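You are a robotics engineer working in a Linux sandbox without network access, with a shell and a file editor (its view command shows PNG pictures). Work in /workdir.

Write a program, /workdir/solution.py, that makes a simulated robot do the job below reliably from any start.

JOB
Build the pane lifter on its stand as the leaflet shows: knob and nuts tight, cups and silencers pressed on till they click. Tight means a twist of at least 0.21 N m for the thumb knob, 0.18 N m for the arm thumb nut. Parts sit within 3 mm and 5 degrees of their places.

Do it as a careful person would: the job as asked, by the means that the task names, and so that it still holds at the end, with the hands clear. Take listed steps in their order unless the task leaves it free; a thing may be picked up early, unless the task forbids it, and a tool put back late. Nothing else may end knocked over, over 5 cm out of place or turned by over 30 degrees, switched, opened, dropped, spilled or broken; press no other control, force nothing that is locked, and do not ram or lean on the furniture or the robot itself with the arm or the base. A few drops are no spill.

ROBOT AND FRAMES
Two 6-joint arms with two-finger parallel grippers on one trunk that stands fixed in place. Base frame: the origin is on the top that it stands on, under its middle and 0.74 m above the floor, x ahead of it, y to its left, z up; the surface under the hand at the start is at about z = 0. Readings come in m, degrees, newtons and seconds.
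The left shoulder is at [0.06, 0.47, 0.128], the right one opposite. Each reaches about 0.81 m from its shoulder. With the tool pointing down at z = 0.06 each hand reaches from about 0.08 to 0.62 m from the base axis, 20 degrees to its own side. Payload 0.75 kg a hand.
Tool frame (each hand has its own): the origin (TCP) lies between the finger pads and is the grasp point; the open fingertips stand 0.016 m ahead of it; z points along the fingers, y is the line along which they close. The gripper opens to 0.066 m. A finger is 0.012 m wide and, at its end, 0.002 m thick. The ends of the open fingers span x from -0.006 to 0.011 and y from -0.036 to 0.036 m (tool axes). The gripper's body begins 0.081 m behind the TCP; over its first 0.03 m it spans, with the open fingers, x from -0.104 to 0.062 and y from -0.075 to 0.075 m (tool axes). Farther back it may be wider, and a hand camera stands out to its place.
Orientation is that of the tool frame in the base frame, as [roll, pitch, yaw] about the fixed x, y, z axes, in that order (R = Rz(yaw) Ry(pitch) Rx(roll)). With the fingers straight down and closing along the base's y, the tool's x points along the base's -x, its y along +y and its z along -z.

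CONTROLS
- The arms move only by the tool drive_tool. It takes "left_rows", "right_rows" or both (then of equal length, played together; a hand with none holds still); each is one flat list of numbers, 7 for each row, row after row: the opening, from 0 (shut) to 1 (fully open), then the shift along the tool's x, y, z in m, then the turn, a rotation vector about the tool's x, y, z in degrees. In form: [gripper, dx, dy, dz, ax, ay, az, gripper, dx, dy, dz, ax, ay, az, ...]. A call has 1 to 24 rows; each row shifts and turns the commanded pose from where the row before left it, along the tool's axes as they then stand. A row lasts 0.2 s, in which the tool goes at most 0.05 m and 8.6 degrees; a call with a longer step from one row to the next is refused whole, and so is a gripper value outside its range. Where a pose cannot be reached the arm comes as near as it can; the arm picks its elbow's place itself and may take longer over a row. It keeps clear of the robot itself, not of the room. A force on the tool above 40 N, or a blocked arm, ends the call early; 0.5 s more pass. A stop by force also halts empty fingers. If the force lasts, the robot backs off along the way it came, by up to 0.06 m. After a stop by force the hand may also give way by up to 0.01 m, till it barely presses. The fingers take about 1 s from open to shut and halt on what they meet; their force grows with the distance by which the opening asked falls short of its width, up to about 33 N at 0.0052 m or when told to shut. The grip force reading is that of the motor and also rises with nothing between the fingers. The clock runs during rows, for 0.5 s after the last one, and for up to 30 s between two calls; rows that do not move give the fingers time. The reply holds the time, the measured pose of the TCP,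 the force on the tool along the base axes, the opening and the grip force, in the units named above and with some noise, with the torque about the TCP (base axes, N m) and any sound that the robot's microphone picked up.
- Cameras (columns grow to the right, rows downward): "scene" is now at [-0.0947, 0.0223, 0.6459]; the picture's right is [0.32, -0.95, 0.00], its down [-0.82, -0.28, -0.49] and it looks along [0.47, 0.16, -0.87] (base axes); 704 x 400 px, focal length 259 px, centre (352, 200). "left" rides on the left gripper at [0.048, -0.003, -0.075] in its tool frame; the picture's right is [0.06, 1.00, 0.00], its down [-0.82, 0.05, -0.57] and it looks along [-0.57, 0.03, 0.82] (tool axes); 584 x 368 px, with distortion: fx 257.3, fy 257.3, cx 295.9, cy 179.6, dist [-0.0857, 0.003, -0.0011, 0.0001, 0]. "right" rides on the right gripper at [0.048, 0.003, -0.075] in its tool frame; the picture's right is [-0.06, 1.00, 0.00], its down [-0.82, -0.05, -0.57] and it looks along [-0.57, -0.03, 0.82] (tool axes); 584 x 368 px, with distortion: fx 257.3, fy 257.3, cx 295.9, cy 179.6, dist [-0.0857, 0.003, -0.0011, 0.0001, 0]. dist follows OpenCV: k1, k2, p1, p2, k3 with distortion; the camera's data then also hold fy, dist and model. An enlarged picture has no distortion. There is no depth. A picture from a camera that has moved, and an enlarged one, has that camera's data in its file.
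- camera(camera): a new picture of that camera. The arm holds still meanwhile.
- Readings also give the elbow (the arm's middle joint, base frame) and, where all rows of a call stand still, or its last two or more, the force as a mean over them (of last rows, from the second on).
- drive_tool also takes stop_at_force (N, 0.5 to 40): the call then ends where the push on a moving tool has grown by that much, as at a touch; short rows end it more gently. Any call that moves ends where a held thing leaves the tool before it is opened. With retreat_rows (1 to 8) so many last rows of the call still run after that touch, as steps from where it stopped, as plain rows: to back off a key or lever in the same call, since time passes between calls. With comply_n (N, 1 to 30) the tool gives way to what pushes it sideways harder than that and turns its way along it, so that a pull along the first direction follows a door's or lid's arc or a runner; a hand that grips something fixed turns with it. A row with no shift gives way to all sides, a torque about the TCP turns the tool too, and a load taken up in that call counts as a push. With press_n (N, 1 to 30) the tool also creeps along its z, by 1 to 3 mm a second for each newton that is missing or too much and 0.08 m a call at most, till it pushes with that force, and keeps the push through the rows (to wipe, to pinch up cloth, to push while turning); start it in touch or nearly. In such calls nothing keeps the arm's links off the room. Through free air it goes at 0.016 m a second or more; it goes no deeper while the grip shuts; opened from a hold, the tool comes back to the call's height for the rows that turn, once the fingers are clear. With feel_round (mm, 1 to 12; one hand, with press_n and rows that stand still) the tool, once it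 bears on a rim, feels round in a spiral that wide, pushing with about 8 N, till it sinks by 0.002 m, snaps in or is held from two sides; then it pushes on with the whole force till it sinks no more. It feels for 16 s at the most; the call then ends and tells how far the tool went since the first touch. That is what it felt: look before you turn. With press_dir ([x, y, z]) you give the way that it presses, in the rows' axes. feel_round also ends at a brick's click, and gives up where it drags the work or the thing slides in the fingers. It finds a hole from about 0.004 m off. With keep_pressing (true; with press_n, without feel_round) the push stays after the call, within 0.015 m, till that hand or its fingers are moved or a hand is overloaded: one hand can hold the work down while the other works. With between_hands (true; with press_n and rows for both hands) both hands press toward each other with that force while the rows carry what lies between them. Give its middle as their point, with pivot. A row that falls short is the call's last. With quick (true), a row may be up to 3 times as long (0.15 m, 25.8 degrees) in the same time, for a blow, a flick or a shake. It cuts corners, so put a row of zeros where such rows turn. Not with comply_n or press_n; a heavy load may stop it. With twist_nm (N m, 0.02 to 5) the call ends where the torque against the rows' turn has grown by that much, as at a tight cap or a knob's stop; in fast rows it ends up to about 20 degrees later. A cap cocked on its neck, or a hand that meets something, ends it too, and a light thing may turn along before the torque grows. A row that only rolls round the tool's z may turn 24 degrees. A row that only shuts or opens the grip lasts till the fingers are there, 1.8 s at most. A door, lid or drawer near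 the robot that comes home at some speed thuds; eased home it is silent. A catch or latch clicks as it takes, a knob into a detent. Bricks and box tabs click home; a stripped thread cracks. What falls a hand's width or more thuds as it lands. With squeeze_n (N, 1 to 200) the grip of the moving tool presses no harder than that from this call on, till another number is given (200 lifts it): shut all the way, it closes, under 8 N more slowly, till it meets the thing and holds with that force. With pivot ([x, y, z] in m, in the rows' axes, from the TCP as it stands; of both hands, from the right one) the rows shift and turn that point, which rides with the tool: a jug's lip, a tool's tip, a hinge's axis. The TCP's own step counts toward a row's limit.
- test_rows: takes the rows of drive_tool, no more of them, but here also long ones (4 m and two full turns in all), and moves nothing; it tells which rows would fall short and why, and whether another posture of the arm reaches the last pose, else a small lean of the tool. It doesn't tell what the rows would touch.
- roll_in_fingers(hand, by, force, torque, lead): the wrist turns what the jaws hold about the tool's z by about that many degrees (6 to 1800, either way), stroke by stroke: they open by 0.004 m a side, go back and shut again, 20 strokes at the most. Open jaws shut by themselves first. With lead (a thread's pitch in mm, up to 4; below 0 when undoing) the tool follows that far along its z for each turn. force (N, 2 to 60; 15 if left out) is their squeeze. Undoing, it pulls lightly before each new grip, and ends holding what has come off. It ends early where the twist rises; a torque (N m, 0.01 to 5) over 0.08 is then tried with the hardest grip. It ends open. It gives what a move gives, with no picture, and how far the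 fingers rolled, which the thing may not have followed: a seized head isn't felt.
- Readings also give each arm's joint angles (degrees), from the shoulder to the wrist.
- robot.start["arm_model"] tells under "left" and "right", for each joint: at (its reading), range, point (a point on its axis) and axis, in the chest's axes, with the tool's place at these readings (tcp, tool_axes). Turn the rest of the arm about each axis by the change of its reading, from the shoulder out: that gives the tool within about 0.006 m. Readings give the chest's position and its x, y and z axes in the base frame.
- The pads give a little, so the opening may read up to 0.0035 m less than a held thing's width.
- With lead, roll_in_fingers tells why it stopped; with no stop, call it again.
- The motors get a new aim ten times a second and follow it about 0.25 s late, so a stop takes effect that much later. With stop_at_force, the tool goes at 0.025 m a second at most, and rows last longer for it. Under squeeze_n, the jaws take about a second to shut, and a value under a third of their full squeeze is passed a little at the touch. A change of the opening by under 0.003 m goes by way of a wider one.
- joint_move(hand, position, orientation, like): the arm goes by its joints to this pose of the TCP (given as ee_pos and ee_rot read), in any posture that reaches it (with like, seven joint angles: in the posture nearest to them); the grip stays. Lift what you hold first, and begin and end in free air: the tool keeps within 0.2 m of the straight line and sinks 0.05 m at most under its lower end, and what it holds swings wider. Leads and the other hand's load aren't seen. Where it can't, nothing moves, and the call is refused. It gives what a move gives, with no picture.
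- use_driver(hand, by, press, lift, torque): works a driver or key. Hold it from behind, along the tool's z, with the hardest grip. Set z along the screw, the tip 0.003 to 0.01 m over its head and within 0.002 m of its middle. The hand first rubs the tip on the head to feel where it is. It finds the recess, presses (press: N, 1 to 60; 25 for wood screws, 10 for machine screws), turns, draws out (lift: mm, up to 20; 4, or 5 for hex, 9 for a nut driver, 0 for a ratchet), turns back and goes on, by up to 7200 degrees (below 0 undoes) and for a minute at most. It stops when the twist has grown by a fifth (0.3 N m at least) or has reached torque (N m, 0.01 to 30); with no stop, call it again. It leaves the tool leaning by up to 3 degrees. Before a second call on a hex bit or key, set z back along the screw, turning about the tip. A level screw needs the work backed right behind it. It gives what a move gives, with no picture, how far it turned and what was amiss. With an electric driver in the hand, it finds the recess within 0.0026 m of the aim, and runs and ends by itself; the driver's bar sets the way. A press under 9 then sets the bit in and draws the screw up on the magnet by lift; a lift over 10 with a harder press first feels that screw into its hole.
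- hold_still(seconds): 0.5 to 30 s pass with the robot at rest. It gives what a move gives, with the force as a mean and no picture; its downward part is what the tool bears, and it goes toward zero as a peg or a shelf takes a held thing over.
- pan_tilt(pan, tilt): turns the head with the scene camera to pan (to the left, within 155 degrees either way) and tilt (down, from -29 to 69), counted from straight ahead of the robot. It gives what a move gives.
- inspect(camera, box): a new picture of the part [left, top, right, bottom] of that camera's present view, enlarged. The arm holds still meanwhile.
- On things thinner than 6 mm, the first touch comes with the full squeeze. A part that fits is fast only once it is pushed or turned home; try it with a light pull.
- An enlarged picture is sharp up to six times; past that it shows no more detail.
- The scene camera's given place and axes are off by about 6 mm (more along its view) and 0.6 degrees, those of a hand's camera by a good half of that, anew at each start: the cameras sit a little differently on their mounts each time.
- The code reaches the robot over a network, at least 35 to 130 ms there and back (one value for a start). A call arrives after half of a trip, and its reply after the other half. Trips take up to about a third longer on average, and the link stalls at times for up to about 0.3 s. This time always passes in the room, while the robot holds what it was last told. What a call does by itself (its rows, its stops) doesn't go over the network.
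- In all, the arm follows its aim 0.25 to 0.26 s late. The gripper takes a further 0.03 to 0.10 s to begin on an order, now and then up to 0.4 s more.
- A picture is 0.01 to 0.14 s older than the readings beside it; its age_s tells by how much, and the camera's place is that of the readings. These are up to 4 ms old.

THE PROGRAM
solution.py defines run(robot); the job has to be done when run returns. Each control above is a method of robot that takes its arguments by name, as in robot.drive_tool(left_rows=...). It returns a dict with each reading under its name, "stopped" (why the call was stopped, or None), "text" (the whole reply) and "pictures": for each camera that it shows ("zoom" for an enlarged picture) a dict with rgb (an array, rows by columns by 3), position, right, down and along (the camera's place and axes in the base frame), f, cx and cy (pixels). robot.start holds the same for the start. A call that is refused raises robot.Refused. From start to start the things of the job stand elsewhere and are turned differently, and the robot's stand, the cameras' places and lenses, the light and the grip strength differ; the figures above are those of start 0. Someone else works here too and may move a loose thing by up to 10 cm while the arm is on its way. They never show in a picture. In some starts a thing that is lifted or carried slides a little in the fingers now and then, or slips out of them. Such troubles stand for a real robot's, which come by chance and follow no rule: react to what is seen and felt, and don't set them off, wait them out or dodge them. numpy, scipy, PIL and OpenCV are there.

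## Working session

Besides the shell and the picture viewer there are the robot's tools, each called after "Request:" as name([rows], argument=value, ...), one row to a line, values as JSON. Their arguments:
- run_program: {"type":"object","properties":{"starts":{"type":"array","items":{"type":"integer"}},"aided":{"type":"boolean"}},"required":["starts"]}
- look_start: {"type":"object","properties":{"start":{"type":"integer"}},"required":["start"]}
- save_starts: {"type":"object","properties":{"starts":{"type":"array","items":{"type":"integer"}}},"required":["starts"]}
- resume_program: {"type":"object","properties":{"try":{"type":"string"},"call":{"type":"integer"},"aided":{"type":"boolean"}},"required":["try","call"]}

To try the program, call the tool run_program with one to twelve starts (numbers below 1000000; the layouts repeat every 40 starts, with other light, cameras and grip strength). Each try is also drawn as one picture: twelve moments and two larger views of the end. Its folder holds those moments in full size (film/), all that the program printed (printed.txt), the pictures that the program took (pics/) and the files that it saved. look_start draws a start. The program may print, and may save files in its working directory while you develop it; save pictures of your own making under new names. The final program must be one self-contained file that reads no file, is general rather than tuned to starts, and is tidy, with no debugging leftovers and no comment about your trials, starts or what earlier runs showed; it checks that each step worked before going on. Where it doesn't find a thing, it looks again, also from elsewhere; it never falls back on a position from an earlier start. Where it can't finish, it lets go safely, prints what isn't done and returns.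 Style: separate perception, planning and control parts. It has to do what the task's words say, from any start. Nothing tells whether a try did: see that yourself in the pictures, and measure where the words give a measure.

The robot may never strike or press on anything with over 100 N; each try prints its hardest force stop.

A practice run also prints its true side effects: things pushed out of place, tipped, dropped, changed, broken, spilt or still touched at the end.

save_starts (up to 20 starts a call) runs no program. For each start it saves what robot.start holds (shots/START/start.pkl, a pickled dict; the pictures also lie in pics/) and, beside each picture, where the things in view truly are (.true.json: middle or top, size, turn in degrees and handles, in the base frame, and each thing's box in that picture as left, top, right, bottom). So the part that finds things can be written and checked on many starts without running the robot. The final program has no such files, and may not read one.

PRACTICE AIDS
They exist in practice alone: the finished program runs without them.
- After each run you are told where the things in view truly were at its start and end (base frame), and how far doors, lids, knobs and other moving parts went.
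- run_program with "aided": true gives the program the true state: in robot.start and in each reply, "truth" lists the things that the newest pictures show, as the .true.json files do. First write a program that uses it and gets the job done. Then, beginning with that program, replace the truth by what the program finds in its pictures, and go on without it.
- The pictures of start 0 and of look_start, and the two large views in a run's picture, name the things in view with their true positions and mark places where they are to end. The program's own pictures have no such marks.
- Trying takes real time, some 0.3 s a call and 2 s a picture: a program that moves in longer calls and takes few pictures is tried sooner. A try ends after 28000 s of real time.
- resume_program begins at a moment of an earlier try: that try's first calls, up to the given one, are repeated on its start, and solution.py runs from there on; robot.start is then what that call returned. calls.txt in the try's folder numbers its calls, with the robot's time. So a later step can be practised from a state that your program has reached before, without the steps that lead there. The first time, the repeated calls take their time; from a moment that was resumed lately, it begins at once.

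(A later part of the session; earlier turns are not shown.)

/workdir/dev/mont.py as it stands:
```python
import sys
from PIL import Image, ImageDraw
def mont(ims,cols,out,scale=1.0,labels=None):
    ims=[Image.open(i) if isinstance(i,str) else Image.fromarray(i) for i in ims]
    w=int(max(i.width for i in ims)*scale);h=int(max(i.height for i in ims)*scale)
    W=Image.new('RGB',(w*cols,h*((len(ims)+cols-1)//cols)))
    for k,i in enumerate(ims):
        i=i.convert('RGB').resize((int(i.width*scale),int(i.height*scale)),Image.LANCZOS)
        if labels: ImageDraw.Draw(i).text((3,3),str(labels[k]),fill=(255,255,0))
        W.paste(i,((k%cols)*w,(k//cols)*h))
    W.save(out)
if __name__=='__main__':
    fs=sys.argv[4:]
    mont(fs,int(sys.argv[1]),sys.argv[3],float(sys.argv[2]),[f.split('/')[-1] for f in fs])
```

```bash
cd /workdir; sed -n 1,175p parts/b_models.py
```

```text
# ======================================================================================
# Models of the parts, the furniture and the gripper (mm, z up from the underside)
# ======================================================================================

@dataclass
class Grip:
    """How the fingers hold a part: they close along the y axis of a frame on it."""

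    pose: np.ndarray
    bite: float                      # how far the fingertips go past that frame
    width: float                     # what the opening reads then
    opening: float                   # how wide they open to pass the part
    pad: float                       # where along the tool's x the pads hold it
    spill: tuple = None              # a rest, and a pose from which the part falls into it when it is let go

    @property
    def point(self):
        return self.pose[:3, 3]

    def scatter(self, shift, spin):
        """The covariance of a part that may shift (mm) and turn (degrees) along the grip's axes."""
        return adjoint(self.pose) @ scatter(np.array(shift), np.array(spin)) @ adjoint(self.pose).T


@dataclass(eq=False)
class Kind:
    name: str
    shape: Shape
    colour: str
    painted: int                     # so many of the shape's first solids have that colour
    shade: tuple = (-9.0, 9.0)       # range of its brightness, as a logarithm of the table's
    count: int = 0                   # so many belong to the lifter
    is_round: bool = False
    weight: float = 0.0              # in newtons, where it matters

    def __post_init__(self):
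        self.rests, self.grips = {"upright": np.eye(4)}, {}
        self.middle = np.mean([solid.middle for solid in self.shape.solids[:self.painted]], axis=0)
        self.radius = np.linalg.norm(self.shape.corners - self.middle, axis=1).max()
        self.span = 2 * self.shape.corners[:, 1].max()
        self.skin = self.shape.skin(5 * MM if self.count else max(6 * MM, self.radius / 11))
        inside = np.vstack([solid.middle + 0.6 * (solid.skin(self.radius / 3) - solid.middle)
                            for solid in self.shape.solids[:self.painted]])
        self.core = inside[::len(inside) // 60 + 1]

    def on_table(self, degrees):
        """The pose in which it touches the table at the origin, tipped over by an angle."""
        pose = frame(axes=turn(np.radians((0, degrees, 0) if self.is_round else (degrees, 0, 0))))
        foot = apply(pose, self.middle) * (1, 1, 0) + UP * apply(pose, self.shape.corners)[:, 2].min()
        return shifted(pose, -foot)

    def may_rest(self, **angles):
        self.rests.update({name: self.on_table(degrees) for name, degrees in angles.items()})
        return self

    def held(self, rest, height, bite, width, pad=3.5, spill=None):
        """Adds the grip for a rest, at a height above the table. The upright one serves for rests that have none."""
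        opening = round(self.span if rest == "upright" else width * MM, 3) + FINGER_GAP
        pose = inverse(self.rests[rest]) @ frame(UP * height * MM)
        spill = spill and (spill[0], self.on_table(spill[1]))
        self.grips[rest] = Grip(pose, bite * MM, width * MM, opening, pad * MM, spill)
        return self

    def grip(self, rest="upright"):
        return self.grips.get(rest, self.grips["upright"])


def stand_shape():
    shape = Shape().box(-59.8, 59.8, -74.8, 74.8, 0, 6.9)
    shape.outline([(-54, -40.6, 6.9), (-39.3, -40.6, 6.9), (-39.3, 40.6, 6.9), (-54, 40.6, 6.9)])
    shape.cone(0, 0, 6.9, 34, 20, rims=(0, 0), sides=0).cone(0, 0, 34, 49.4, 34)
    shape.cone(0, 0, 49.4, 95.5, 3.6, rims=(0, 0))
    for side in (-1, 1):
        shape.cone(0, 22 * side, 49.4, 64, 2.4, rims=(0, 0))
        for end in (-1, 1):
            shape.ring(47.4 * end, 62.5 * side, 8.3, 4.8).ring(47.4 * end, 62.5 * side, 8.3, 2)
    return shape


def beam_shape():
    shape = Shape().box(-117.8, 117.8, -16, 16, 0, 11.7).ring(0, 0, 11.7, 4.45)
    for end in (-1, 1):
        shape.ring(22 * end, 0, 11.7, 2.9).cone(STUD * end, 0, 11.7, 36, 2.7, rims=(0, 4), sides=3)
        for near, far in ((78, 84.5), (111.4, 117.8)):
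            shape.box(near * end, far * end, -16, 16, 11.7, 15.3, foot=False)
    return shape


def ejector_shape():
    shape = Shape().box(-52.9, 52.9, -15.9, 15.9, 0, 22).ring(0, 0, 22, 4.4)
    for end in (-1, 1):
        shape.ring(22.1 * end, 0, 22, 2.95).ring(PORT * end, 0, 22, 4.17)
    return shape


def cross_arm_shape():
    shape = Shape().box(-72.9, 72.9, -12, 12, 0, 11.5).ring(0, 0, 11.5, 3.3, weight=3)
    for end in (-1, 1):
        shape.cone(POST * end, 0, 11.5, 14.8, 8.9, sides=0).cone(POST * end, 0, 14.8, 50, 3.85, rims=(0, 1))
    return shape


def thumb_shape(radius, height, hub, neck, bore):
    shape = Shape().cone(0, 0, neck, height, radius).cone(0, 0, 0, neck, hub, rims=(1, 0))
    return shape.ring(0, 0, height, bore).ring(0, 0, 0, bore)


def silencer_shape():
    shape = Shape().cone(0, 0, 9.2, 30, 7.9, rims=(1, 0)).cone(0, 0, 0, 9.2, 3.9, rims=(1, 0))
    return shape.cone(0, 0, 30, 31, 7.9, 6.9, rims=(1, 0), sides=0)


def sleeve_shape():
    return Shape().cone(0, 0, 0, 24, 8.85).ring(0, 0, 24, 4.4).ring(0, 0, 0, 4.4)


def cup_shape():
    shape = Shape().cone(0, 0, 19.5, 29.5, 10.4, 19.8, rims=(0, 0))
    shape.cone(0, 0, 29.5, 31, 19.8, rims=(0, 1), sides=0)
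    shape.cone(0, 0, 14.6, 19.5, 14.2, 10.4, rims=(1, 0)).cone(0, 0, 12, 14.6, 10.4, 14.2, rims=(0, 0))
    return shape.cone(0, 0, 0, 12, 9.9, rims=(1, 0)).ring(0, 0, 0, 4.2)


def leaflet_shape():
    """A sheet that leans back from its foot on the y axis, cut in strips so that each has a height of its own."""
    shape = Shape().outline([(0, -210, 0), (0, 210, 0), (135, 210, 265), (135, -210, 265)])
    for low in np.arange(8) / 8:
        shape.hull([(135 * s + x, y, 265 * s) for s in (low, low + 1 / 8) for y in (-210, 210) for x in (0, 6)])
    return shape.hull([(135, y, z) for y in (-200, 200) for z in (0, 255)] + [(195, y, 0) for y in (-200, 200)])


@lru_cache(maxsize=32)
def finger_shape(width):
    """Both fingers in the tool frame; each section is (z, x from, x to, y from, y to), y counted from the opening."""
    sections = [(15, -0.4, 9.3, 0, 2), (-25, -15.5, 17.4, 4.2, 19.3), (-47, -25, 28, 6.5, 27), (-81, -27, 28, 8, 28)]
    shape, half = Shape(), width / MM / 2
    for side in (-1, 1):
        for pair in zip(sections, sections[1:]):
            shape.hull([(x, side * (half + y), z) for z, *span in pair for x in span[:2] for y in span[2:]])
        shape.line((9.3, side * half, 15), (-0.4, side * half, 15))
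        shape.line((-0.4, side * half, 15), (-22.7, side * (half + 6.3), -45))
        shape.line((9.3, side * (half + 2), 15), (17.4, side * (half + 19.3), -25))
    return shape


STUD, PORT, POST = 97.5, 41.1, 60.0      # mm from the middle: the beam's studs, the ejector's ports, an arm's posts
BLACK, METAL, WHITE = (-9.0, -0.75), (-0.9, 0.5), (-0.3, 9.0)
FINGERTIP = 15 * MM                      # the fingertips stand so far ahead of the TCP
FINGER_GAP = 12 * MM                     # by so much the fingers open wider than a part
FULL_OPENING = 66 * MM

STAND = Kind("stand", stand_shape(), "neutral", 1, BLACK)
LEAFLET = Kind("leaflet", leaflet_shape(), "neutral", 8, WHITE)
HOLDER = Kind("holder", Shape().box(-45, 45, -15, 15, 0, 12), "neutral", 1, BLACK)
BEAM = Kind("main beam", beam_shape(), "neutral", 1, METAL, count=1, weight=1.5)
EJECTOR = Kind("ejector", ejector_shape(), "blue", 1, count=1, weight=1.0)
CROSS_ARM = Kind("cross arm", cross_arm_shape(), "red", 1, count=2, weight=0.7)
KNOB = Kind("thumb knob", thumb_shape(15.8, 19, 10, 7.6, 4.1), "neutral", 1, BLACK, count=1, is_round=True)
NUT = Kind("thumb nut", thumb_shape(13, 16, 9, 6.9, 3.25), "neutral", 1, METAL, count=2, is_round=True)
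SILENCER = Kind("silencer", silencer_shape(), "neutral", 1, WHITE, count=2, is_round=True)
SLEEVE = Kind("sleeve", sleeve_shape(), "yellow", 1, count=4, is_round=True)
CUP = Kind("suction cup", cup_shape(), "neutral", 4, BLACK, count=4, is_round=True)

BEAM.may_rest(lying=90).held("upright", 6, 3.5, 32).held("lying", 25, 4, 12, spill=("upright", 50))
EJECTOR.may_rest(lying=90).held("upright", 10, 4, 32).held("lying", 25, 4, 22, spill=("upright", 42))
CROSS_ARM.may_rest(lying=90).held("upright", 8, 2, 24).held("lying", 18, 3, 12, spill=("upright", 40))
KNOB.may_rest(lying=52, edge=90, inverted=180).held("upright", 12, 3, 30.5, pad=1.5)
NUT.may_rest(lying=60, edge=90, inverted=180).held("upright", 11, 3, 24.5, pad=1.5)
SILENCER.may_rest(lying=90, inverted=180).held("upright", 17, 3, 15.5)
SLEEVE.may_rest(lying=90).held("upright", 12, 3, 17)
CUP.may_rest(lying=71, inverted=180).held("upright", 30, 20, 34.5).held("inverted", 26, 2, 19.5, spill=("lying", 110))
KINDS = (STAND, HOLDER, BEAM, EJECTOR, CROSS_ARM, KNOB, NUT, SILENCER, SLEEVE, CUP)

GRIPPER_BODY = (Shape().box(-28, 28, -75, 75, -106, -81).box(38, 62, -11, 11, -92, -70).box(28, 50, -11, 11, -106, -85)
                .box(-104, -28, -28, 28, -150, -102).box(-32, 28, -28, 28, -215, -106))
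```

```bash
cd /workdir/dev; cat crop.py; O=../runs/039_start55/ov; python3 crop.py 3 2 190 100 420 330 $O/0637.jpg $O/0644.jpg $O/0647.jpg $O/0659.jpg $O/0678.jpg
```

```text
import sys; sys.path.insert(0,'/workdir/dev')
from PIL import Image
import numpy as np
from mont import mont
# crop.py cols scale x0 y0 x1 y1 files
c=int(sys.argv[1]); s=float(sys.argv[2]); b=tuple(map(int,sys.argv[3:7])); fs=sys.argv[7:]
mont([np.array(Image.open(f).convert('RGB').crop(b)) for f in fs],c,'/tmp/m.png',s,['/'.join(f.split('/')[-3::2]) for f in fs])
```

View /tmp/m.png

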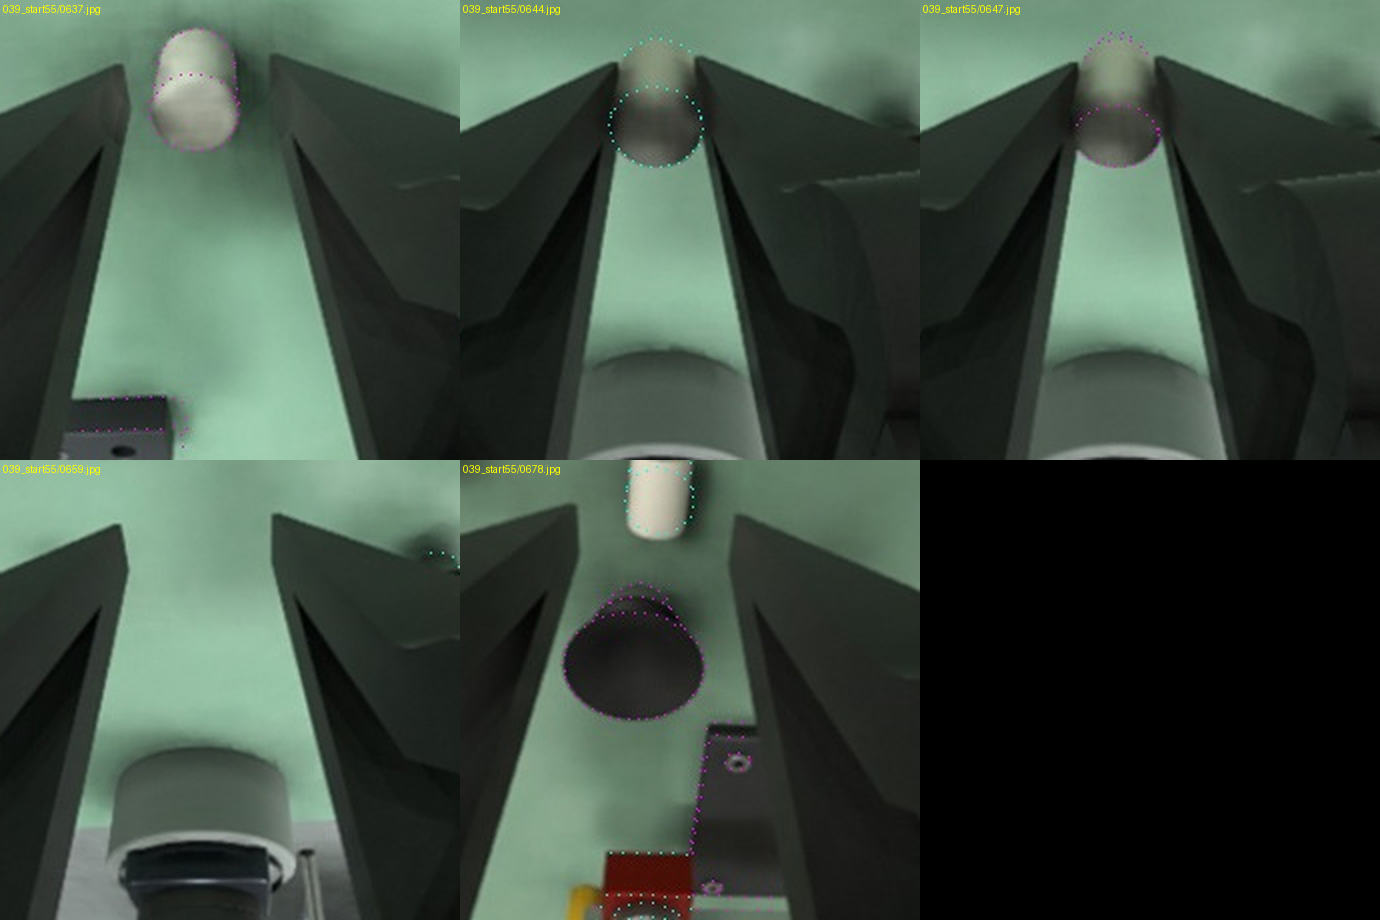

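```bash
cd /workdir; dev/lg 039_start55 739 851 200 | grep -v "look . F" ; cd dev;  O=../runs/039_start55/ov; ls $O | sed -n '/0751/,/0851/p' | tr '\n' ' '
```

```text
c739 DONE left silencer aside 0.6 h 0.7 ang 1.0
c739 PICK silencer lying left [254.6 -19.4   8. ] lean 0  cpu 125
c748  reach 0.4/2.3 0.4/0.3
c751 PUT lying  [200.4 240. ] lean 0
c753  look l sil*0.83 held [ 3.9 -0.  12.7] -88.1 rx-0.2 w14.7
c754  look l sil*0.86 held [ 4.  -0.  12.7] -87.7 rx-0.2 w14.7
c756  reach 0.6/0.4
c761  lower 7.0 -> -3.0: 0.5/0.4 0.8/0.1 0.8/0.1 0.3/0.8 0.3/2.7  F [-2.9, 2.2, 15.3]
c765 PICK silencer lying left [221.5 238.5   8. ] lean 45  cpu 129
c773  reach 0.6/0.0
c776 PUT upright  [220. 240.] lean 45
c779  look l sil*0.58 sta0.69 held [ 3.6 -0.1 11.6] 45.5 rx0.4 w14.2
c780  refind held [ 5.7 -0.1  5.3] 35.4 rx1.2 w14.2
c781  look l sil*0.66 sta0.67 held [ 5.7 -0.1  5.4] 35.5 rx1.2 w14.2
c782  look l sil*0.64 sta0.66 held [ 5.7 -0.1  5.4] 35.5 rx1.2 w14.2
c784  reach 0.5/0.2
c788  lower 7.0 -> -3.0: 0.7/0.5 0.4/2.2 0.9/3.8 1.5/3.6  F [-3.6, 0.7, 17.7]
c792  add silencer lying [255.8 238.4]
c793  forget silencer loose [221.2 239.4  19.6]
c794 ## Setback: the silencer is not as it was seen
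c797 PICK silencer lying left [255.9 238.3   7.9] lean 0  cpu 136
c804  reach 0.4/0.3
c807 PUT lying  [200.4 240. ] lean 0
c809  look l sil*0.65 held [ 3.  -0.  12.5] 91.1 rx0.2 w14.2
c810  look l sil*0.69 held [ 3.  -0.  12.5] 91.3 rx0.2 w14.2
c812  reach 0.4/0.6
c817  lower 7.0 -> -3.0: 0.5/-0.3 0.5/0.4 0.4/0.3 0.1/0.4 0.1/2.2  F [-1.4, 3.6, 15.0]
c821 PICK silencer lying left [220.5 239.5   8. ] lean 45  cpu 140
c829  reach 0.6/-0.6
c832 PUT upright  [220. 240.] lean 45
c835  look l sil*0.61 sta0.68 held [ 2.8 -0.1 11.6] 44.9 rx0.3 w14.5
c836  refind held [ 4.1 -0.1  7.5] 37.3 rx0.9 w14.5
c837  look l sil*0.63 sta0.65 held [ 4.3 -0.1  7. ] 36.9 rx0.9 w14.5
c838  look l sil*0.66 sta0.64 held [ 4.3 -0.1  6.9] 36.8 rx0.9 w14.5
c841  reach 1.0/-0.1 0.6/-0.4
c845  lower 7.0 -> -3.0: 0.5/0.3 0.6/1.7 0.8/3.4 1.4/3.3  F [-3.2, 0.6, 16.9]
c849  add silencer lying [256.  240.4]
c850  forget silencer loose [220.7 238.4  19.6]
c851 ## Setback: the silencer is not as it was seen
```

```bash
cd /workdir; cat parts/c_vision.py
```

```text
# ======================================================================================
# Perception: one picture
# ======================================================================================

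def camera_pose(picture):
    axes = np.c_[picture["right"], picture["down"], picture["along"]]
    return frame(picture["position"], Rotation.from_matrix(axes).as_matrix())


class View:
    """A picture freed of distortion, with its colours judged against the green of the table."""

    def __init__(self, picture):
        self.given_pose = camera_pose(picture)
        self.focal = picture["f"]
        self.centre = np.array([picture["cx"], picture["cy"]]) - 0.5
        self.size = np.array(picture["rgb"].shape[1::-1])
        self.rgb = self.undistorted(picture)
        smooth = cv2.GaussianBlur(self.rgb.astype(np.float32), (0, 0), 0.8)
        logs = np.log(smooth + 6)
        cast = (logs[..., 0] + logs[..., 2]) / 2 - logs[..., 1]
        warmth = (logs[..., 0] - logs[..., 2]) / 2
        shade = logs.mean(2)
        green = (cast < -0.13) & (cast > -0.4) & (np.abs(warmth) < 0.22) & (shade > 4.1)
        if green.sum() < 200:
            green = cast <= np.quantile(cast, 0.05)
        level = np.median(shade[green])
        cast, warmth, self.shade = cast - np.median(cast[green]), warmth - np.median(warmth[green]), shade - level
        plain = np.abs(warmth) < 0.28
        self.colours = {"red": (warmth >= 0.28) & (cast > 0.3), "yellow": (warmth >= 0.28) & (cast < 0.15),
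                        "blue": warmth <= -0.28, "neutral": plain & ((cast > 0.115) | (self.shade < -0.95))}
        self.table = (np.abs(warmth) < 0.11) & ~self.colours["neutral"]
        tones = np.sqrt(smooth * (160 / math.exp(level)) + 6)
        self.tones = (2 * tones - tones.mean(2, keepdims=True)).astype(np.float32)

    def undistorted(self, picture):
        if "dist" not in picture:
            return picture["rgb"]
        ideal = np.array([[self.focal, 0, self.centre[0]], [0, self.focal, self.centre[1]], [0, 0, 1]])
        lens = ideal.copy()
        lens[1, 1] = picture.get("fy", self.focal)
        maps = cv2.initUndistortRectifyMap(lens, np.array(picture["dist"], float), None, ideal,
                                           tuple(self.size.tolist()), cv2.CV_32FC1)
        return cv2.remap(picture["rgb"], *maps, cv2.INTER_CUBIC, borderMode=cv2.BORDER_REPLICATE)

    def project(self, points):
        return points[..., :2] / np.maximum(points[..., 2:], 4 * MM) * self.focal + self.centre

    def contains(self, points, border=3):
        pixels = self.project(points)
        return (points[:, 2] > 20 * MM) & np.all((pixels > border) & (pixels < self.size - 1 - border), axis=1)

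    def on_level(self, camera, pixels, height):
        """Where the sight lines through the pixels meet a level plane."""
        rays = np.c_[(np.atleast_2d(pixels) - self.centre) / self.focal, np.ones(np.size(pixels) // 2)] @ camera[:3, :3].T
        return camera[:3, 3] + rays * (height - camera[2, 3]) / np.minimum(rays[:, 2:], -0.05)

    def motion(self, pose, points):
        """How the pixels of a shape's points move with a small step of its pose."""
        seen = apply(pose, points)
        slopes = np.zeros((len(points), 2, 3))
        slopes[:, 0, 0] = slopes[:, 1, 1] = 1
        slopes[:, :, 2] = -seen[:, :2] / seen[:, 2:]
        slopes = slopes * (self.focal / seen[:, 2, None, None]) @ pose[:3, :3]
        return np.concatenate([slopes, np.cross(points[:, None], slopes)], axis=2)

    def paint(self, mask, solids, pose, corner=(0, 0)):
        """Fills the outline of the solids in a mask whose top left pixel is the given corner of the picture."""
        for solid in solids:
            points = apply(pose, solid.corners)
            if points[:, 2].max() > 20 * MM:
                pixels = np.clip(self.project(points) - corner, -2e4, 2e4)
                cv2.fillConvexPoly(mask, cv2.convexHull(np.round(pixels * 8).astype(np.int32)), 1, shift=3)
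        return mask

    def nearest_edges(self, pixels, normals, reach):
        """The distance along each normal to the likeliest edge within reach, and how clear that edge is."""
        steps = np.arange(-math.ceil(reach) - 1, math.ceil(reach) + 1.1, 0.5)
        across = pixels[:, None] + steps[:, None] * normals[:, None]
        profile = 0
        for side in (-1.2, 0, 1.2):
            grid = (across + side * normals[:, None, ::-1] * (-1, 1)).astype(np.float32)
            profile = profile + cv2.remap(self.tones, grid, None, cv2.INTER_CUBIC, borderMode=cv2.BORDER_REPLICATE) / 3
        slope, steps = np.linalg.norm(profile[:, 2:] - profile[:, :-2], axis=2), steps[1:-1]
        peaks = np.zeros(slope.shape, bool)
        peaks[:, 1:-1] = (slope[:, 1:-1] >= slope[:, 2:]) & (slope[:, 1:-1] > slope[:, :-2])
        merit = peaks * slope / (slope + 0.8) * np.exp(-(steps / reach) ** 2)
        best = np.clip(merit.argmax(1), 1, len(steps) - 2)
        before, top, after = (slope[np.arange(len(pixels)), best + k] for k in (-1, 0, 1))
        offsets = steps[best] + 0.25 * np.clip((before - after) / np.minimum(before - 2 * top + after, -1e-6), -1, 1)
        return offsets, peaks.any(1) * np.clip((top - 0.15) / 0.6, 0, 1)

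    def edge_maps(self, low, high, blur):
        """For eight directions, how near each pixel of a window is to an edge that faces that way."""
        window = self.tones[low[1]:high[1], low[0]:high[0]]
        dx, dy = (cv2.Sobel(window, cv2.CV_32F, *order) / 8 for order in ((1, 0), (0, 1)))
        xx, xy, yy = (dx * dx).sum(2), (dx * dy).sum(2), (dy * dy).sum(2)
        maps = []
        for angle in np.arange(8) * math.pi / 8:
            cos, sin = math.cos(angle), math.sin(angle)
            energy = np.maximum(cos * cos * xx + 2 * cos * sin * xy + sin * sin * yy, 0)
            strength = (energy / (energy + 0.15) * (energy / (xx + yy + 1e-9)) ** 4).astype(np.float32)
            maps.append(cv2.GaussianBlur(cv2.dilate(strength, np.ones((blur, blur), np.uint8)), (0, 0), blur / 3))
        return np.array(maps)


@dataclass
class Match:
    pose: np.ndarray          # of the shape, in the camera's frame
    information: np.ndarray   # how sharply the edges fix a step of that pose
    pull: tuple = (0,) * 6    # and how they still pull on it
    quality: float = 1.0      # the share of the expected edge points that were found

    def bearing(self):
        """The match without what size and foreshortening tell, which a distant camera misjudges for all things alike."""
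        eye = np.r_[inverse(self.pose)[:3, 3], 0, 0, 0]
        keep = np.linalg.inv(np.eye(6) + self.information @ (np.outer(eye, eye) / 10 + scatter(0, np.array([10, 10, 0]))))
        return Match(self.pose, keep @ self.information, keep @ self.pull, self.quality)


class Matcher:
    """Lays a shape on a picture by its edges. Poses are in the camera's frame; screens are (shape, pose, margin)."""

    ENOUGH = 10

    def __init__(self, view, shape, screens=()):
        self.view, self.shape, self.screens = view, shape, screens
        self.balls = np.array([(*apply(pose, screen.ball[:3]), screen.ball[3]) for screen, pose, _ in screens]).reshape(-1, 4)

    def visible(self, pose, points):
        seen = apply(pose, points)
        shown = self.view.contains(seen)
        for (shape, place, margin), near in zip(self.screens, grazes(seen, self.balls).any(1)):
            if near and shown.any():
                back = inverse(place)
                shown[shown] = ~shape.hides(back[:3, 3], apply(back, seen[shown]), margin)
        return shown

    def samples(self, pose, spacing=3.5):
        """Edge points of the shape that should show, their pixels and the edges' normals in the picture."""
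        points, tangents = self.shape.edges(inverse(pose)[:3, 3], spacing / self.view.focal)
        shown = self.visible(pose, points)
        points, tangents = points[shown], tangents[shown]
        pixels = self.view.project(apply(pose, points))
        along = unit(self.view.project(apply(pose, points + 0.1 * MM * tangents)) - pixels)
        return points, pixels, along[:, ::-1] * (1, -1)

    def search(self, pose, covariance):
        """Tries a grid of poses along the three ways in which the outline may have moved most."""
        points, pixels, normals = self.samples(pose)
        if len(points) < self.ENOUGH:
            return None
        every = len(points) // 160 + 1
        points, pixels, normals = points[::every], pixels[::every], normals[::every]
        root = np.linalg.cholesky(covariance)
        motion = self.view.motion(pose, points).reshape(-1, 6) @ root
        _, spreads, ways = np.linalg.svd(motion, full_matrices=False)
        spreads, ways = spreads[:3] / math.sqrt(len(points)), ways[:3]
        if spreads[0] < 1.2:
            return pose
        step = max(1.5, np.prod(np.maximum(spreads, 1.5)) ** (1 / 3) / 4, spreads[0] / 16)
        axes = [np.arange(-int(3 * spread / step), int(3 * spread / step) + 1) * step / spread for spread in spreads]
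        grid = np.stack(np.meshgrid(*axes), -1).reshape(-1, 3)
        grid = grid[(grid ** 2).sum(1) < 10]
        moved = np.round(pixels.ravel() + grid @ ways @ motion.T).astype(np.int32).reshape(len(grid), -1, 2)
        moved = np.clip(moved, 0, self.view.size - 1)
        low, high = np.maximum(moved.min((0, 1)) - 4, 0), moved.max((0, 1)) + 5
        maps = self.view.edge_maps(low, high, round(step))
        facing = np.round(np.arctan2(normals[:, 1], normals[:, 0]) * 8 / math.pi).astype(int) % 8
        scores = maps[facing, moved[..., 1] - low[1], moved[..., 0] - low[0]].mean(1) - 0.006 * (grid ** 2).sum(1)
        return pose @ nudge(root @ (grid[scores.argmax()] @ ways))

    def fit(self, expected, covariance):
        """The best pose near the expected one, or None where too little of the shape shows."""
        pose = self.search(expected, covariance)
        if pose is None:
            return None
        prior = np.linalg.inv(covariance)
        moved = math.inf
        for reach in (3, 2, 2) if pose is expected else (5, 3, 2, 2):
            if moved > 1.5:
                points, first, normals = self.samples(pose)
                if len(points) < self.ENOUGH:
                    return None
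            pixels = self.view.project(apply(pose, points))
            offsets, clarity = self.view.nearest_edges(pixels, normals, reach)
            targets = pixels + normals * offsets[:, None]
            slopes = np.einsum("ni,nij->nj", normals, self.view.motion(pose, points))
            for _ in range(3):
                errors = ((targets - pixels) * normals).sum(1)
                weights = 3 / (1 + len(points) / 80) * clarity / (1 + (3 * errors / reach) ** 2) ** 2
                information = slopes.T @ (slopes * weights[:, None])
                pull = slopes.T @ (weights * errors)
                step = np.linalg.solve(information + prior, pull + prior @ difference(pose, expected))
                pose = pose @ nudge(step)
                pixels = self.view.project(apply(pose, points))
            moved = np.abs(pixels - first).max()
        quality = np.mean((np.abs(errors) < 1) & (clarity > 0.25))
        return Match(pose, information, pull - information @ step, quality)

    def share(self, mask, pose, points):
        """The share of the points that fall on a mask, or None where most of them are hidden."""
        shown = self.visible(pose, points)
        if shown.mean() < 0.3:
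            return None
        columns, rows = np.round(self.view.project(apply(pose, points[shown]))).astype(int).T
        return mask[rows, columns].mean()


@dataclass
class Sighting:
    kind: Kind
    rest: str
    pose: np.ndarray          # in the base frame
    score: float
    match: Match = None

    def covers(self, body):
        """Whether it takes the room of a known body."""
        return any(kind.shape.gaps(apply(inverse(pose), points)).min() < -1 * MM for kind, pose, points in (
            (self.kind, self.pose, apply(body.pose(), body.kind.core)),
            (body.kind, body.pose(), apply(self.pose, self.kind.core))))


class Finder:
    """Finds things that lie on the table: patches of colour are compared with each kind's outline, then its edges."""

    SURE, LIKELY = 1.33, 1.05

    def __init__(self, view, camera, screens, complete):
        self.view, self.camera, self.screens = view, camera, screens
        self.complete = complete          # the kinds of which no part is missing: a further one is less likely
        self.to_camera = inverse(camera)
        self.taken = np.zeros(view.size[::-1], np.uint8)
        for shape, pose, _ in screens:
            view.paint(self.taken, shape.solids, pose)

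    def masks(self):
        """The masks of each colour. Dark things are also taken alone, and parted where they only touch."""
        free = cv2.dilate(self.taken, np.ones((3, 3), np.uint8)) == 0
        neutral, dark = self.view.colours["neutral"], self.view.shade < -0.6
        pixel = self.camera[2, 3] / self.view.focal / max(-self.camera[2, 2], 0.5)
        masks = [(colour, mask, 0) for colour, mask in self.view.colours.items()]
        masks += [("neutral", neutral & ~dark, 0), ("neutral", neutral & dark, 0), ("neutral", neutral & dark, 20 * MM),
                  ("yellow", self.view.colours["yellow"], 12 * MM)]
        for colour, mask, neck in masks:
            disc = cv2.getStructuringElement(cv2.MORPH_ELLIPSE, (int(np.clip(neck / pixel / 2, 1, 20)) * 2 + 1,) * 2)
            yield colour, cv2.morphologyEx((mask & free).astype(np.uint8), cv2.MORPH_OPEN, disc)

    def patches(self):
        """Connected patches of one colour with table around them, as (colour, corner, mask)."""
        for colour, mask in self.masks():
            _, labels, boxes, _ = cv2.connectedComponentsWithStats(mask)
            for label, (left, top, width, height, area) in enumerate(boxes[1:], 1):
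                low, high = np.array([left, top]), np.array([left + width, top + height])
                if area < 40 or low.min() < 1 or np.any(high >= self.view.size):
                    continue
                border = max(width, height) // 2 + 4
                low, high = np.maximum(low - border, 0), high + border
                window = np.s_[low[1]:high[1], low[0]:high[0]]
                patch = (labels[window] == label).astype(np.uint8)
                cv2.drawContours(patch, cv2.findContours(patch, cv2.RETR_EXTERNAL, cv2.CHAIN_APPROX_SIMPLE)[0], -1, 1, -1)
                around = cv2.dilate(patch, np.ones((9, 9), np.uint8)) > patch
                if self.view.table[window][around].mean() > 0.3 and self.taken[window][patch > 0].mean() < 0.5:
                    yield colour, low, patch

    def overlap(self, kind, pose, corner, patch):
        """How well the kind's outline covers the patch. Its bare metal may mirror the table, so that does not count."""
        pose = self.to_camera @ pose
        painted = self.view.paint(np.zeros_like(patch), kind.shape.solids[:kind.painted], pose, corner)
        bare = self.view.paint(np.zeros_like(patch), kind.shape.solids[kind.painted:], pose, corner) & patch
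        return ((painted | bare) & patch).sum() / (painted | patch).sum()

    def best_outline(self, kind, rest, corner, patch):
        """The place and turn in which the kind, resting that way, covers the patch best."""
        pixels = np.argwhere(patch)[:, ::-1] + corner
        middle = apply(kind.rests[rest], kind.middle)
        spots = self.view.on_level(self.camera, pixels[::len(pixels) // 200 + 1], middle[2])
        size = math.sqrt(len(pixels)) / self.view.focal * np.linalg.norm(spots.mean(0) - self.camera[:3, 3])
        if not 0.4 < size / kind.radius < 2.6:
            return None
        way = np.linalg.eigh(np.cov(spots[:, :2].T))[1][:, 1]
        upright = abs(kind.rests[rest][2, 2]) > 0.99
        turns = np.arange(1 if upright and kind.is_round else 6 if upright else 12) * math.pi / 6
        turns = turns + math.atan2(way[1], way[0])
        if kind is STAND:
            turns = wrap(turns, math.pi)      # its label faces the robot
        poses = [flat(*spots.mean(0)[:2], 0, yaw) @ kind.rests[rest] for yaw in turns]
        return max((Sighting(kind, rest, pose, self.overlap(kind, pose, corner, patch)) for pose in poses),
                   key=lambda sighting: sighting.score)

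    def confirm(self, sighting, corner, patch):
        """Fits the sighting's edges and scores it by outline, edges and brightness."""
        kind = sighting.kind
        pixel = np.linalg.norm(sighting.pose[:3, 3] - self.camera[:3, 3]) / self.view.focal / MM
        slack = pixel + 0.06 * kind.radius / MM
        covariance = table_scatter(kind.rests[sighting.rest], (slack, slack, 0.3), (0.5, 0.5, 6))
        sighting.match = Matcher(self.view, kind.shape, self.screens).fit(self.to_camera @ sighting.pose, covariance)
        if sighting.match is None:
            sighting.score = 0
            return sighting
        sighting.pose = self.camera @ sighting.match.pose
        sighting.score = (sighting.match.quality + 0.6 * self.overlap(kind, sighting.pose, corner, patch)
                          + 0.12 * (sighting.rest == "upright") - 0.15 * (kind in self.complete))
        return sighting

    def name(self, kinds, corner, patch):
        """The best sighting for a patch. Other rests are tried only where nothing upright fits it well."""
        shade = np.median(self.view.shade[tuple((np.argwhere(patch) + corner[::-1]).T)])
        kinds = [kind for kind in kinds if kind.shade[0] - 0.15 < shade < kind.shade[1] + 0.15]
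        best = Sighting(None, None, None, 0.0)
        for upright in (True, False):
            guesses = [self.best_outline(kind, rest, corner, patch)
                       for kind in kinds for rest in kind.rests if (rest == "upright") == upright]
            guesses = sorted((guess for guess in guesses if guess and guess.score > 0.45), key=lambda guess: -guess.score)
            best = max([best] + [self.confirm(guess, corner, patch) for guess in guesses[:6]], key=lambda one: one.score)
            if best.score > self.SURE:
                break
        return best

    def find(self, kinds, wanted):
        """Sightings of the given kinds whose places pass the test `wanted`."""
        found, unsure = [], []

        def claim(sighting):
            outline = self.view.paint(np.zeros_like(self.taken), sighting.kind.shape.solids, sighting.match.pose)
            if self.taken[outline > 0].mean() < 0.4:
                self.taken |= outline
                found.append(sighting)

        for colour, corner, patch in self.patches():
            if wanted(self.view.on_level(self.camera, np.argwhere(patch).mean(0)[::-1] + corner, 10 * MM)[0]):
                sighting = self.name([kind for kind in kinds if kind.colour == colour], corner, patch)
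                if sighting.score > self.SURE:
                    claim(sighting)
                elif sighting.score > self.LIKELY:
                    unsure.append(sighting)
        for sighting in sorted(unsure, key=lambda one: -one.score):
            claim(sighting)
        return found

    def find_leaflet(self):
        """Tries places for the leaflet's foot, which has paper above it and table before and beside it."""
        along = np.linspace(-0.195, 0.195, 12)
        on_paper = [(0.006, y, 0.012) for y in along] + [(0.015, y, 0.03) for y in (-0.2, 0.2)] * 2
        on_table = [(-0.012, y, 0) for y in along] + [(x, y, 0) for x in (0.005, 0.015, 0.025) for y in (-0.23, 0.23)]
        paper = self.view.colours["neutral"] & (self.view.shade > -0.2)
        places = np.mgrid[0.2:0.8:0.01, -0.45:0.45:0.01, 0:1].reshape(3, -1).T
        best = Sighting(LEAFLET, "upright", np.eye(4), 0.0)
        for yaw in np.arange(-24, 25, 3) * DEGREE:
            votes = []
            for marks, mask in ((on_paper, paper), (on_table, self.view.table)):
                pixels = self.view.project(apply(self.to_camera, places[:, None] + apply(flat(0, 0, 0, yaw), marks)))
                pixels = np.clip(np.round(pixels).astype(int), 0, self.view.size - 1)
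                votes.append(mask[pixels[..., 1], pixels[..., 0]].mean(1))
            scores = votes[0] * votes[1]
            if scores.max() > best.score:
                best.pose, best.score = flat(*places[scores.argmax()], yaw), scores.max()
        if best.score > 0.6:
            covariance = scatter(np.array([8, 8, 0.5]), np.array([0.5, 3, 2]))
            best.match = Matcher(self.view, LEAFLET.shape, self.screens).fit(self.to_camera @ best.pose, covariance)
        if best.match is None:
            return None
        best.pose = self.camera @ best.match.pose
        return best


def table_scatter(rest, shift, spin):
    """The covariance, in its own axes, of a thing that rests that way and may shift and turn in the table's axes."""
    back = adjoint(inverse(rest))
    return back @ scatter(np.array(shift), np.array(spin)) @ back.T
```

```bash
cd /workdir; sed -n '/^class World/,$p' parts/d_world.py
```

```text
class World:
    """The arms, the cameras and the things, as all pictures so far show them."""

    GOOD, VERY_GOOD = 0.5, 0.65      # the least share of a thing's edges that a picture has to show; more at first
    ON_TABLE = ((60, 60, 0.1), (0.1, 0.1, 15))

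    def __init__(self, start):
        self.estimate = Estimate()
        self.arms = {side: Arm(side, start, self.estimate) for side in ("left", "right")}
        self.head = self.estimate.add(Node(None, np.eye(4)), scatter(0.5, 0.05))
        self.scene = self.estimate.add(Node(self.head, np.eye(4)), scatter(np.array([6, 6, 10]), 0.7))
        self.bodies, self.history = [], []
        self.origin = self.add(Body(POLE, None, np.eye(4), "robot"), np.zeros((6, 6)))
        for arm in self.arms.values():
            self.add(Body(ARM_BASE, None, flat(*arm.linkage.shoulder[:2]), "robot"), np.zeros((6, 6)))
        self.anchor()

    def anchor(self):
        """Takes in that, however a hand is turned, its fingers lie within some millimetres of where they are read."""
        information = np.diag([1, 1, 1, 0, 0, 0]) / (7 * MM) ** 2
        for arm in self.arms.values():
            readings, side = arm.readings, np.sign(arm.linkage.shoulder[1])
            for x, y in ((0.2, 0.2), (0.45, 0.35), (0.3, 0.0)):
                pose = frame((x, y * side, 0.05), downward(0))
                arm.joints.set(arm.linkage.inverse(pose))
                self.estimate.update(arm.fingers, self.origin, Match(pose, information))
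            arm.joints.set(readings)

    def add(self, body, covariance):
        self.bodies.append(body)
        return self.estimate.add(body, covariance)

    def forget(self, body):
        for child in [other for other in self.bodies if other.parent is body]:
            self.forget(child)
        for arm in self.arms.values():
            arm.held = None if arm.held is body else arm.held
        self.bodies.remove(body)
        self.estimate.remove(body)

    def move(self, body, parent, local, state, covariance):
        """Puts a body on another parent; what was known of its place no longer counts."""
        body.parent, body.local, body.state = parent, local, state
        self.estimate.loosen(body, covariance, keep=0.0)
        for arm in self.arms.values():
            arm.held = body if parent is arm.fingers else None if arm.held is body else arm.held

    def unsettle(self, body):
        """Allows that a loose thing has been pushed a little, or lies askew."""
        self.estimate.loosen(body, scatter(4, 7, body.kind.middle))
        body.detail = 0.0

    def let_slide(self, body, spread):
        """Allows that a held part has slid and swung a little between the fingers."""
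        self.estimate.loosen(body, spread ** 2 * body.grip.scatter((1.5, 0.1, 1.5), (0.3, 1 if body.kind.is_round else 3, 0.1)))

    def refind(self, view, arm):
        """Seeks a held part that has swung or slid far between the fingers."""
        body, point = arm.held, apply(arm.held.local, arm.held.grip.point)
        to_camera = inverse(self.aim(view.given_pose, arm).pose()) @ arm.tool()
        matcher = Matcher(view, body.kind.shape, self.screens(arm, [body]))
        covariance = body.grip.scatter((4, 0.3, 3), (0.8, 4, 0.4))
        slides = [0] if body.kind.is_round else [0, -16 * MM, 16 * MM]
        poses = [to_camera @ turned(shifted(body.local, body.local[:3, 0] * slide), about_y(swing * DEGREE), point)
                 for slide in slides for swing in range(-36, 37, 9)]
        for kept in (5, 2, 1):
            matches = sorted(filter(None, (matcher.fit(pose, covariance) for pose in poses)), key=lambda one: -one.quality)
            poses, best = [match.pose for match in matches[:kept]], next(iter(matches), None)
        if self.is_shown(matcher, body.kind, best):
            self.move(body, arm.fingers, inverse(to_camera) @ best.pose, "held", covariance / 4)

    def things(self, kind=None, state=None):
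        return [body for body in self.bodies if kind in (None, body.kind) and state in (None, body.state)]

    def is_complete(self):
        return all(len(self.things(kind)) >= kind.count for kind in KINDS)

    def within_reach(self, point):
        spans = [np.linalg.norm(point[:2] - arm.linkage.shoulder[:2]) for arm in self.arms.values()]
        return min(spans) < 0.74 and point[0] > -0.2

    def aim(self, given_pose, arm):
        """The camera node for a picture of an arm's camera, or of the scene camera."""
        if arm is not None:
            arm.aim(given_pose)
            return arm.camera
        self.head.local = given_pose
        self.estimate.loosen(self.head, self.estimate.priors[self.head], keep=0.0)
        return self.scene

    def screens(self, arm, without=()):
        """What may hide anything from the camera of an arm, or from the scene camera, as (shape, pose, margin)."""
        to_camera = inverse((arm.camera if arm else self.scene).pose())
        screens = [(arm.finger_shape(), to_camera @ arm.tool(), 0.8 * MM)] if arm else []
        return screens + [(body.kind.shape, to_camera @ body.pose(), 1.0 * MM if body.state == "held" else -0.4 * MM)
                          for body in self.bodies if body not in without]

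    def observe(self, view, arm=None):
        """Corrects the estimate by a picture. Returns the match of each body that it shows."""
        camera = self.aim(view.given_pose, arm)
        found = {}
        if arm and arm.held is None and arm.width > 25 * MM:
            match = Matcher(view, arm.finger_shape()).fit(*self.estimate.expect(arm.fingers, camera)[:2])
            if match and match.quality > 0.6:
                self.estimate.update(arm.fingers, camera, match)
                found[arm.fingers] = match
        if arm and self.history is not None:
            self.lock_on(view, arm)
        for body in self.in_sight(view, arm, camera):
            matcher = Matcher(view, body.kind.shape, self.screens(arm, [body]))
            expected, covariance, _ = self.estimate.expect(body, camera)
            match = matcher.fit(expected, covariance)
            if self.is_shown(matcher, body.kind, match):
                found[body] = match if arm else match.bearing()
                self.estimate.update(body, camera, found[body])
            elif body.state == "loose" and self.is_gone(matcher, body.kind, match, expected, covariance):
                self.forget(body)
        if self.history is not None:
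            self.history.append((view.given_pose, arm, arm and arm.readings, found))
        return found

    def lock_on(self, view, arm):
        """Lays all things on a picture at once, for as long as the hand's camera is known only roughly."""
        bodies = self.in_sight(view, arm, arm.camera)
        if len(bodies) < 2:
            return
        group = Group([(body.kind.shape, inverse(bodies[0].pose()) @ body.pose()) for body in bodies])
        matcher = Matcher(view, group, self.screens(arm, bodies))
        match = matcher.fit(*self.estimate.expect(bodies[0], arm.camera)[:2])
        if match and match.quality > 0.3:
            self.estimate.update(bodies[0], arm.camera, Match(match.pose, np.linalg.inv(scatter(3, 1))))

    def in_sight(self, view, arm, camera):
        """The bodies that are worth a fit, those that fill most of the picture first."""
        to_camera, sizes = inverse(camera.pose()), {}
        for body in self.bodies:
            points = apply(to_camera @ body.pose(), body.kind.core)
            size = body.kind.radius * view.focal / np.linalg.norm(points.mean(0)) * view.contains(points).mean()
            if body.state == "held":
                size = 1000 * (arm is not None and body is arm.held)
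            if body.state != "robot" and body.kind is not LEAFLET and size > 7:
                sizes[body] = size
        return sorted(sizes, key=lambda body: -sizes[body])

    def is_shown(self, matcher, kind, match):
        if match is None or match.quality < (self.GOOD if self.history is None else self.VERY_GOOD):
            return False
        share = matcher.share(matcher.view.colours[kind.colour], match.pose, kind.core)
        return share is None or share > (0.4 if match.quality < 0.7 else 0.1)

    def is_gone(self, matcher, kind, match, expected, covariance):
        """Whether the picture plainly shows bare table where a thing should be."""
        large = kind.radius * matcher.view.focal > 11 * np.linalg.norm(expected[:3, 3])
        known = np.trace(covariance[:2, :2]) < (kind.radius / 2) ** 2
        bare = (matcher.share(matcher.view.table, expected, kind.core) or 0) > 0.8
        return large and known and bare and match is not None and match.quality < 0.3

    def discover(self, view, arm=None, kinds=KINDS):
        """Adds the things that an observed picture newly shows, and names anew the small ones that it shows better."""
        camera = arm.camera if arm else self.scene

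        def detail(point):
            return view.focal / np.linalg.norm(point - camera.pose()[:3, 3])

        def is_closer(body):
            return (body.kind.is_round or body.rest != "upright") and detail(body.middle()) > 1.25 * body.detail

        doubtful = [body for body in self.things(state="loose") if body.score < Finder.SURE or is_closer(body)]
        complete = [kind for kind in KINDS if 0 < kind.count <= len(set(self.things(kind)) - set(doubtful))]
        finder = Finder(view, camera.pose(), self.screens(arm, doubtful), complete)
        kinds = [kind for kind in kinds if kind.count or not self.things(kind)]
        for sighting in filter(None, [finder.find_leaflet()] if kinds == [LEAFLET] else finder.find(kinds, self.within_reach)):
            kind, body = sighting.kind, None
            middle = apply(sighting.pose, kind.middle)
            rivals = [other for other in doubtful if other in self.bodies and sighting.covers(other)]
            if any(other.score > sighting.score and not is_closer(other) for other in rivals):
                continue
            for other in rivals:
                if (other.kind, other.rest) == (kind, sighting.rest) and np.linalg.norm(other.middle() - middle) < 7 * MM:
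                    body = other
                else:
                    self.forget(other)
            if body is None:
                body = Body(kind, None, sighting.pose, "loose" if kind.count else "fixed", sighting.rest)
                self.add(body, table_scatter(kind.rests[body.rest], *self.ON_TABLE))
                match = sighting.match if arm else sighting.match.bearing()
                self.estimate.update(body, camera, match)
                if self.history is not None:
                    self.history[-1][3][body] = match
            body.score, body.detail = sighting.score, detail(middle)

    def settle(self):
        """Goes through the first pictures again, now that the arms' large errors are known."""
        for _ in range(2):
            self.estimate.restart()
            self.anchor()
            for given_pose, arm, readings, found in self.history:
                if arm:
                    arm.joints.set(readings)
                camera = self.aim(given_pose, arm)
                for body, match in found.items():
                    if body in self.estimate.spans:
                        self.estimate.update(body, camera, match)
        self.history = None
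```

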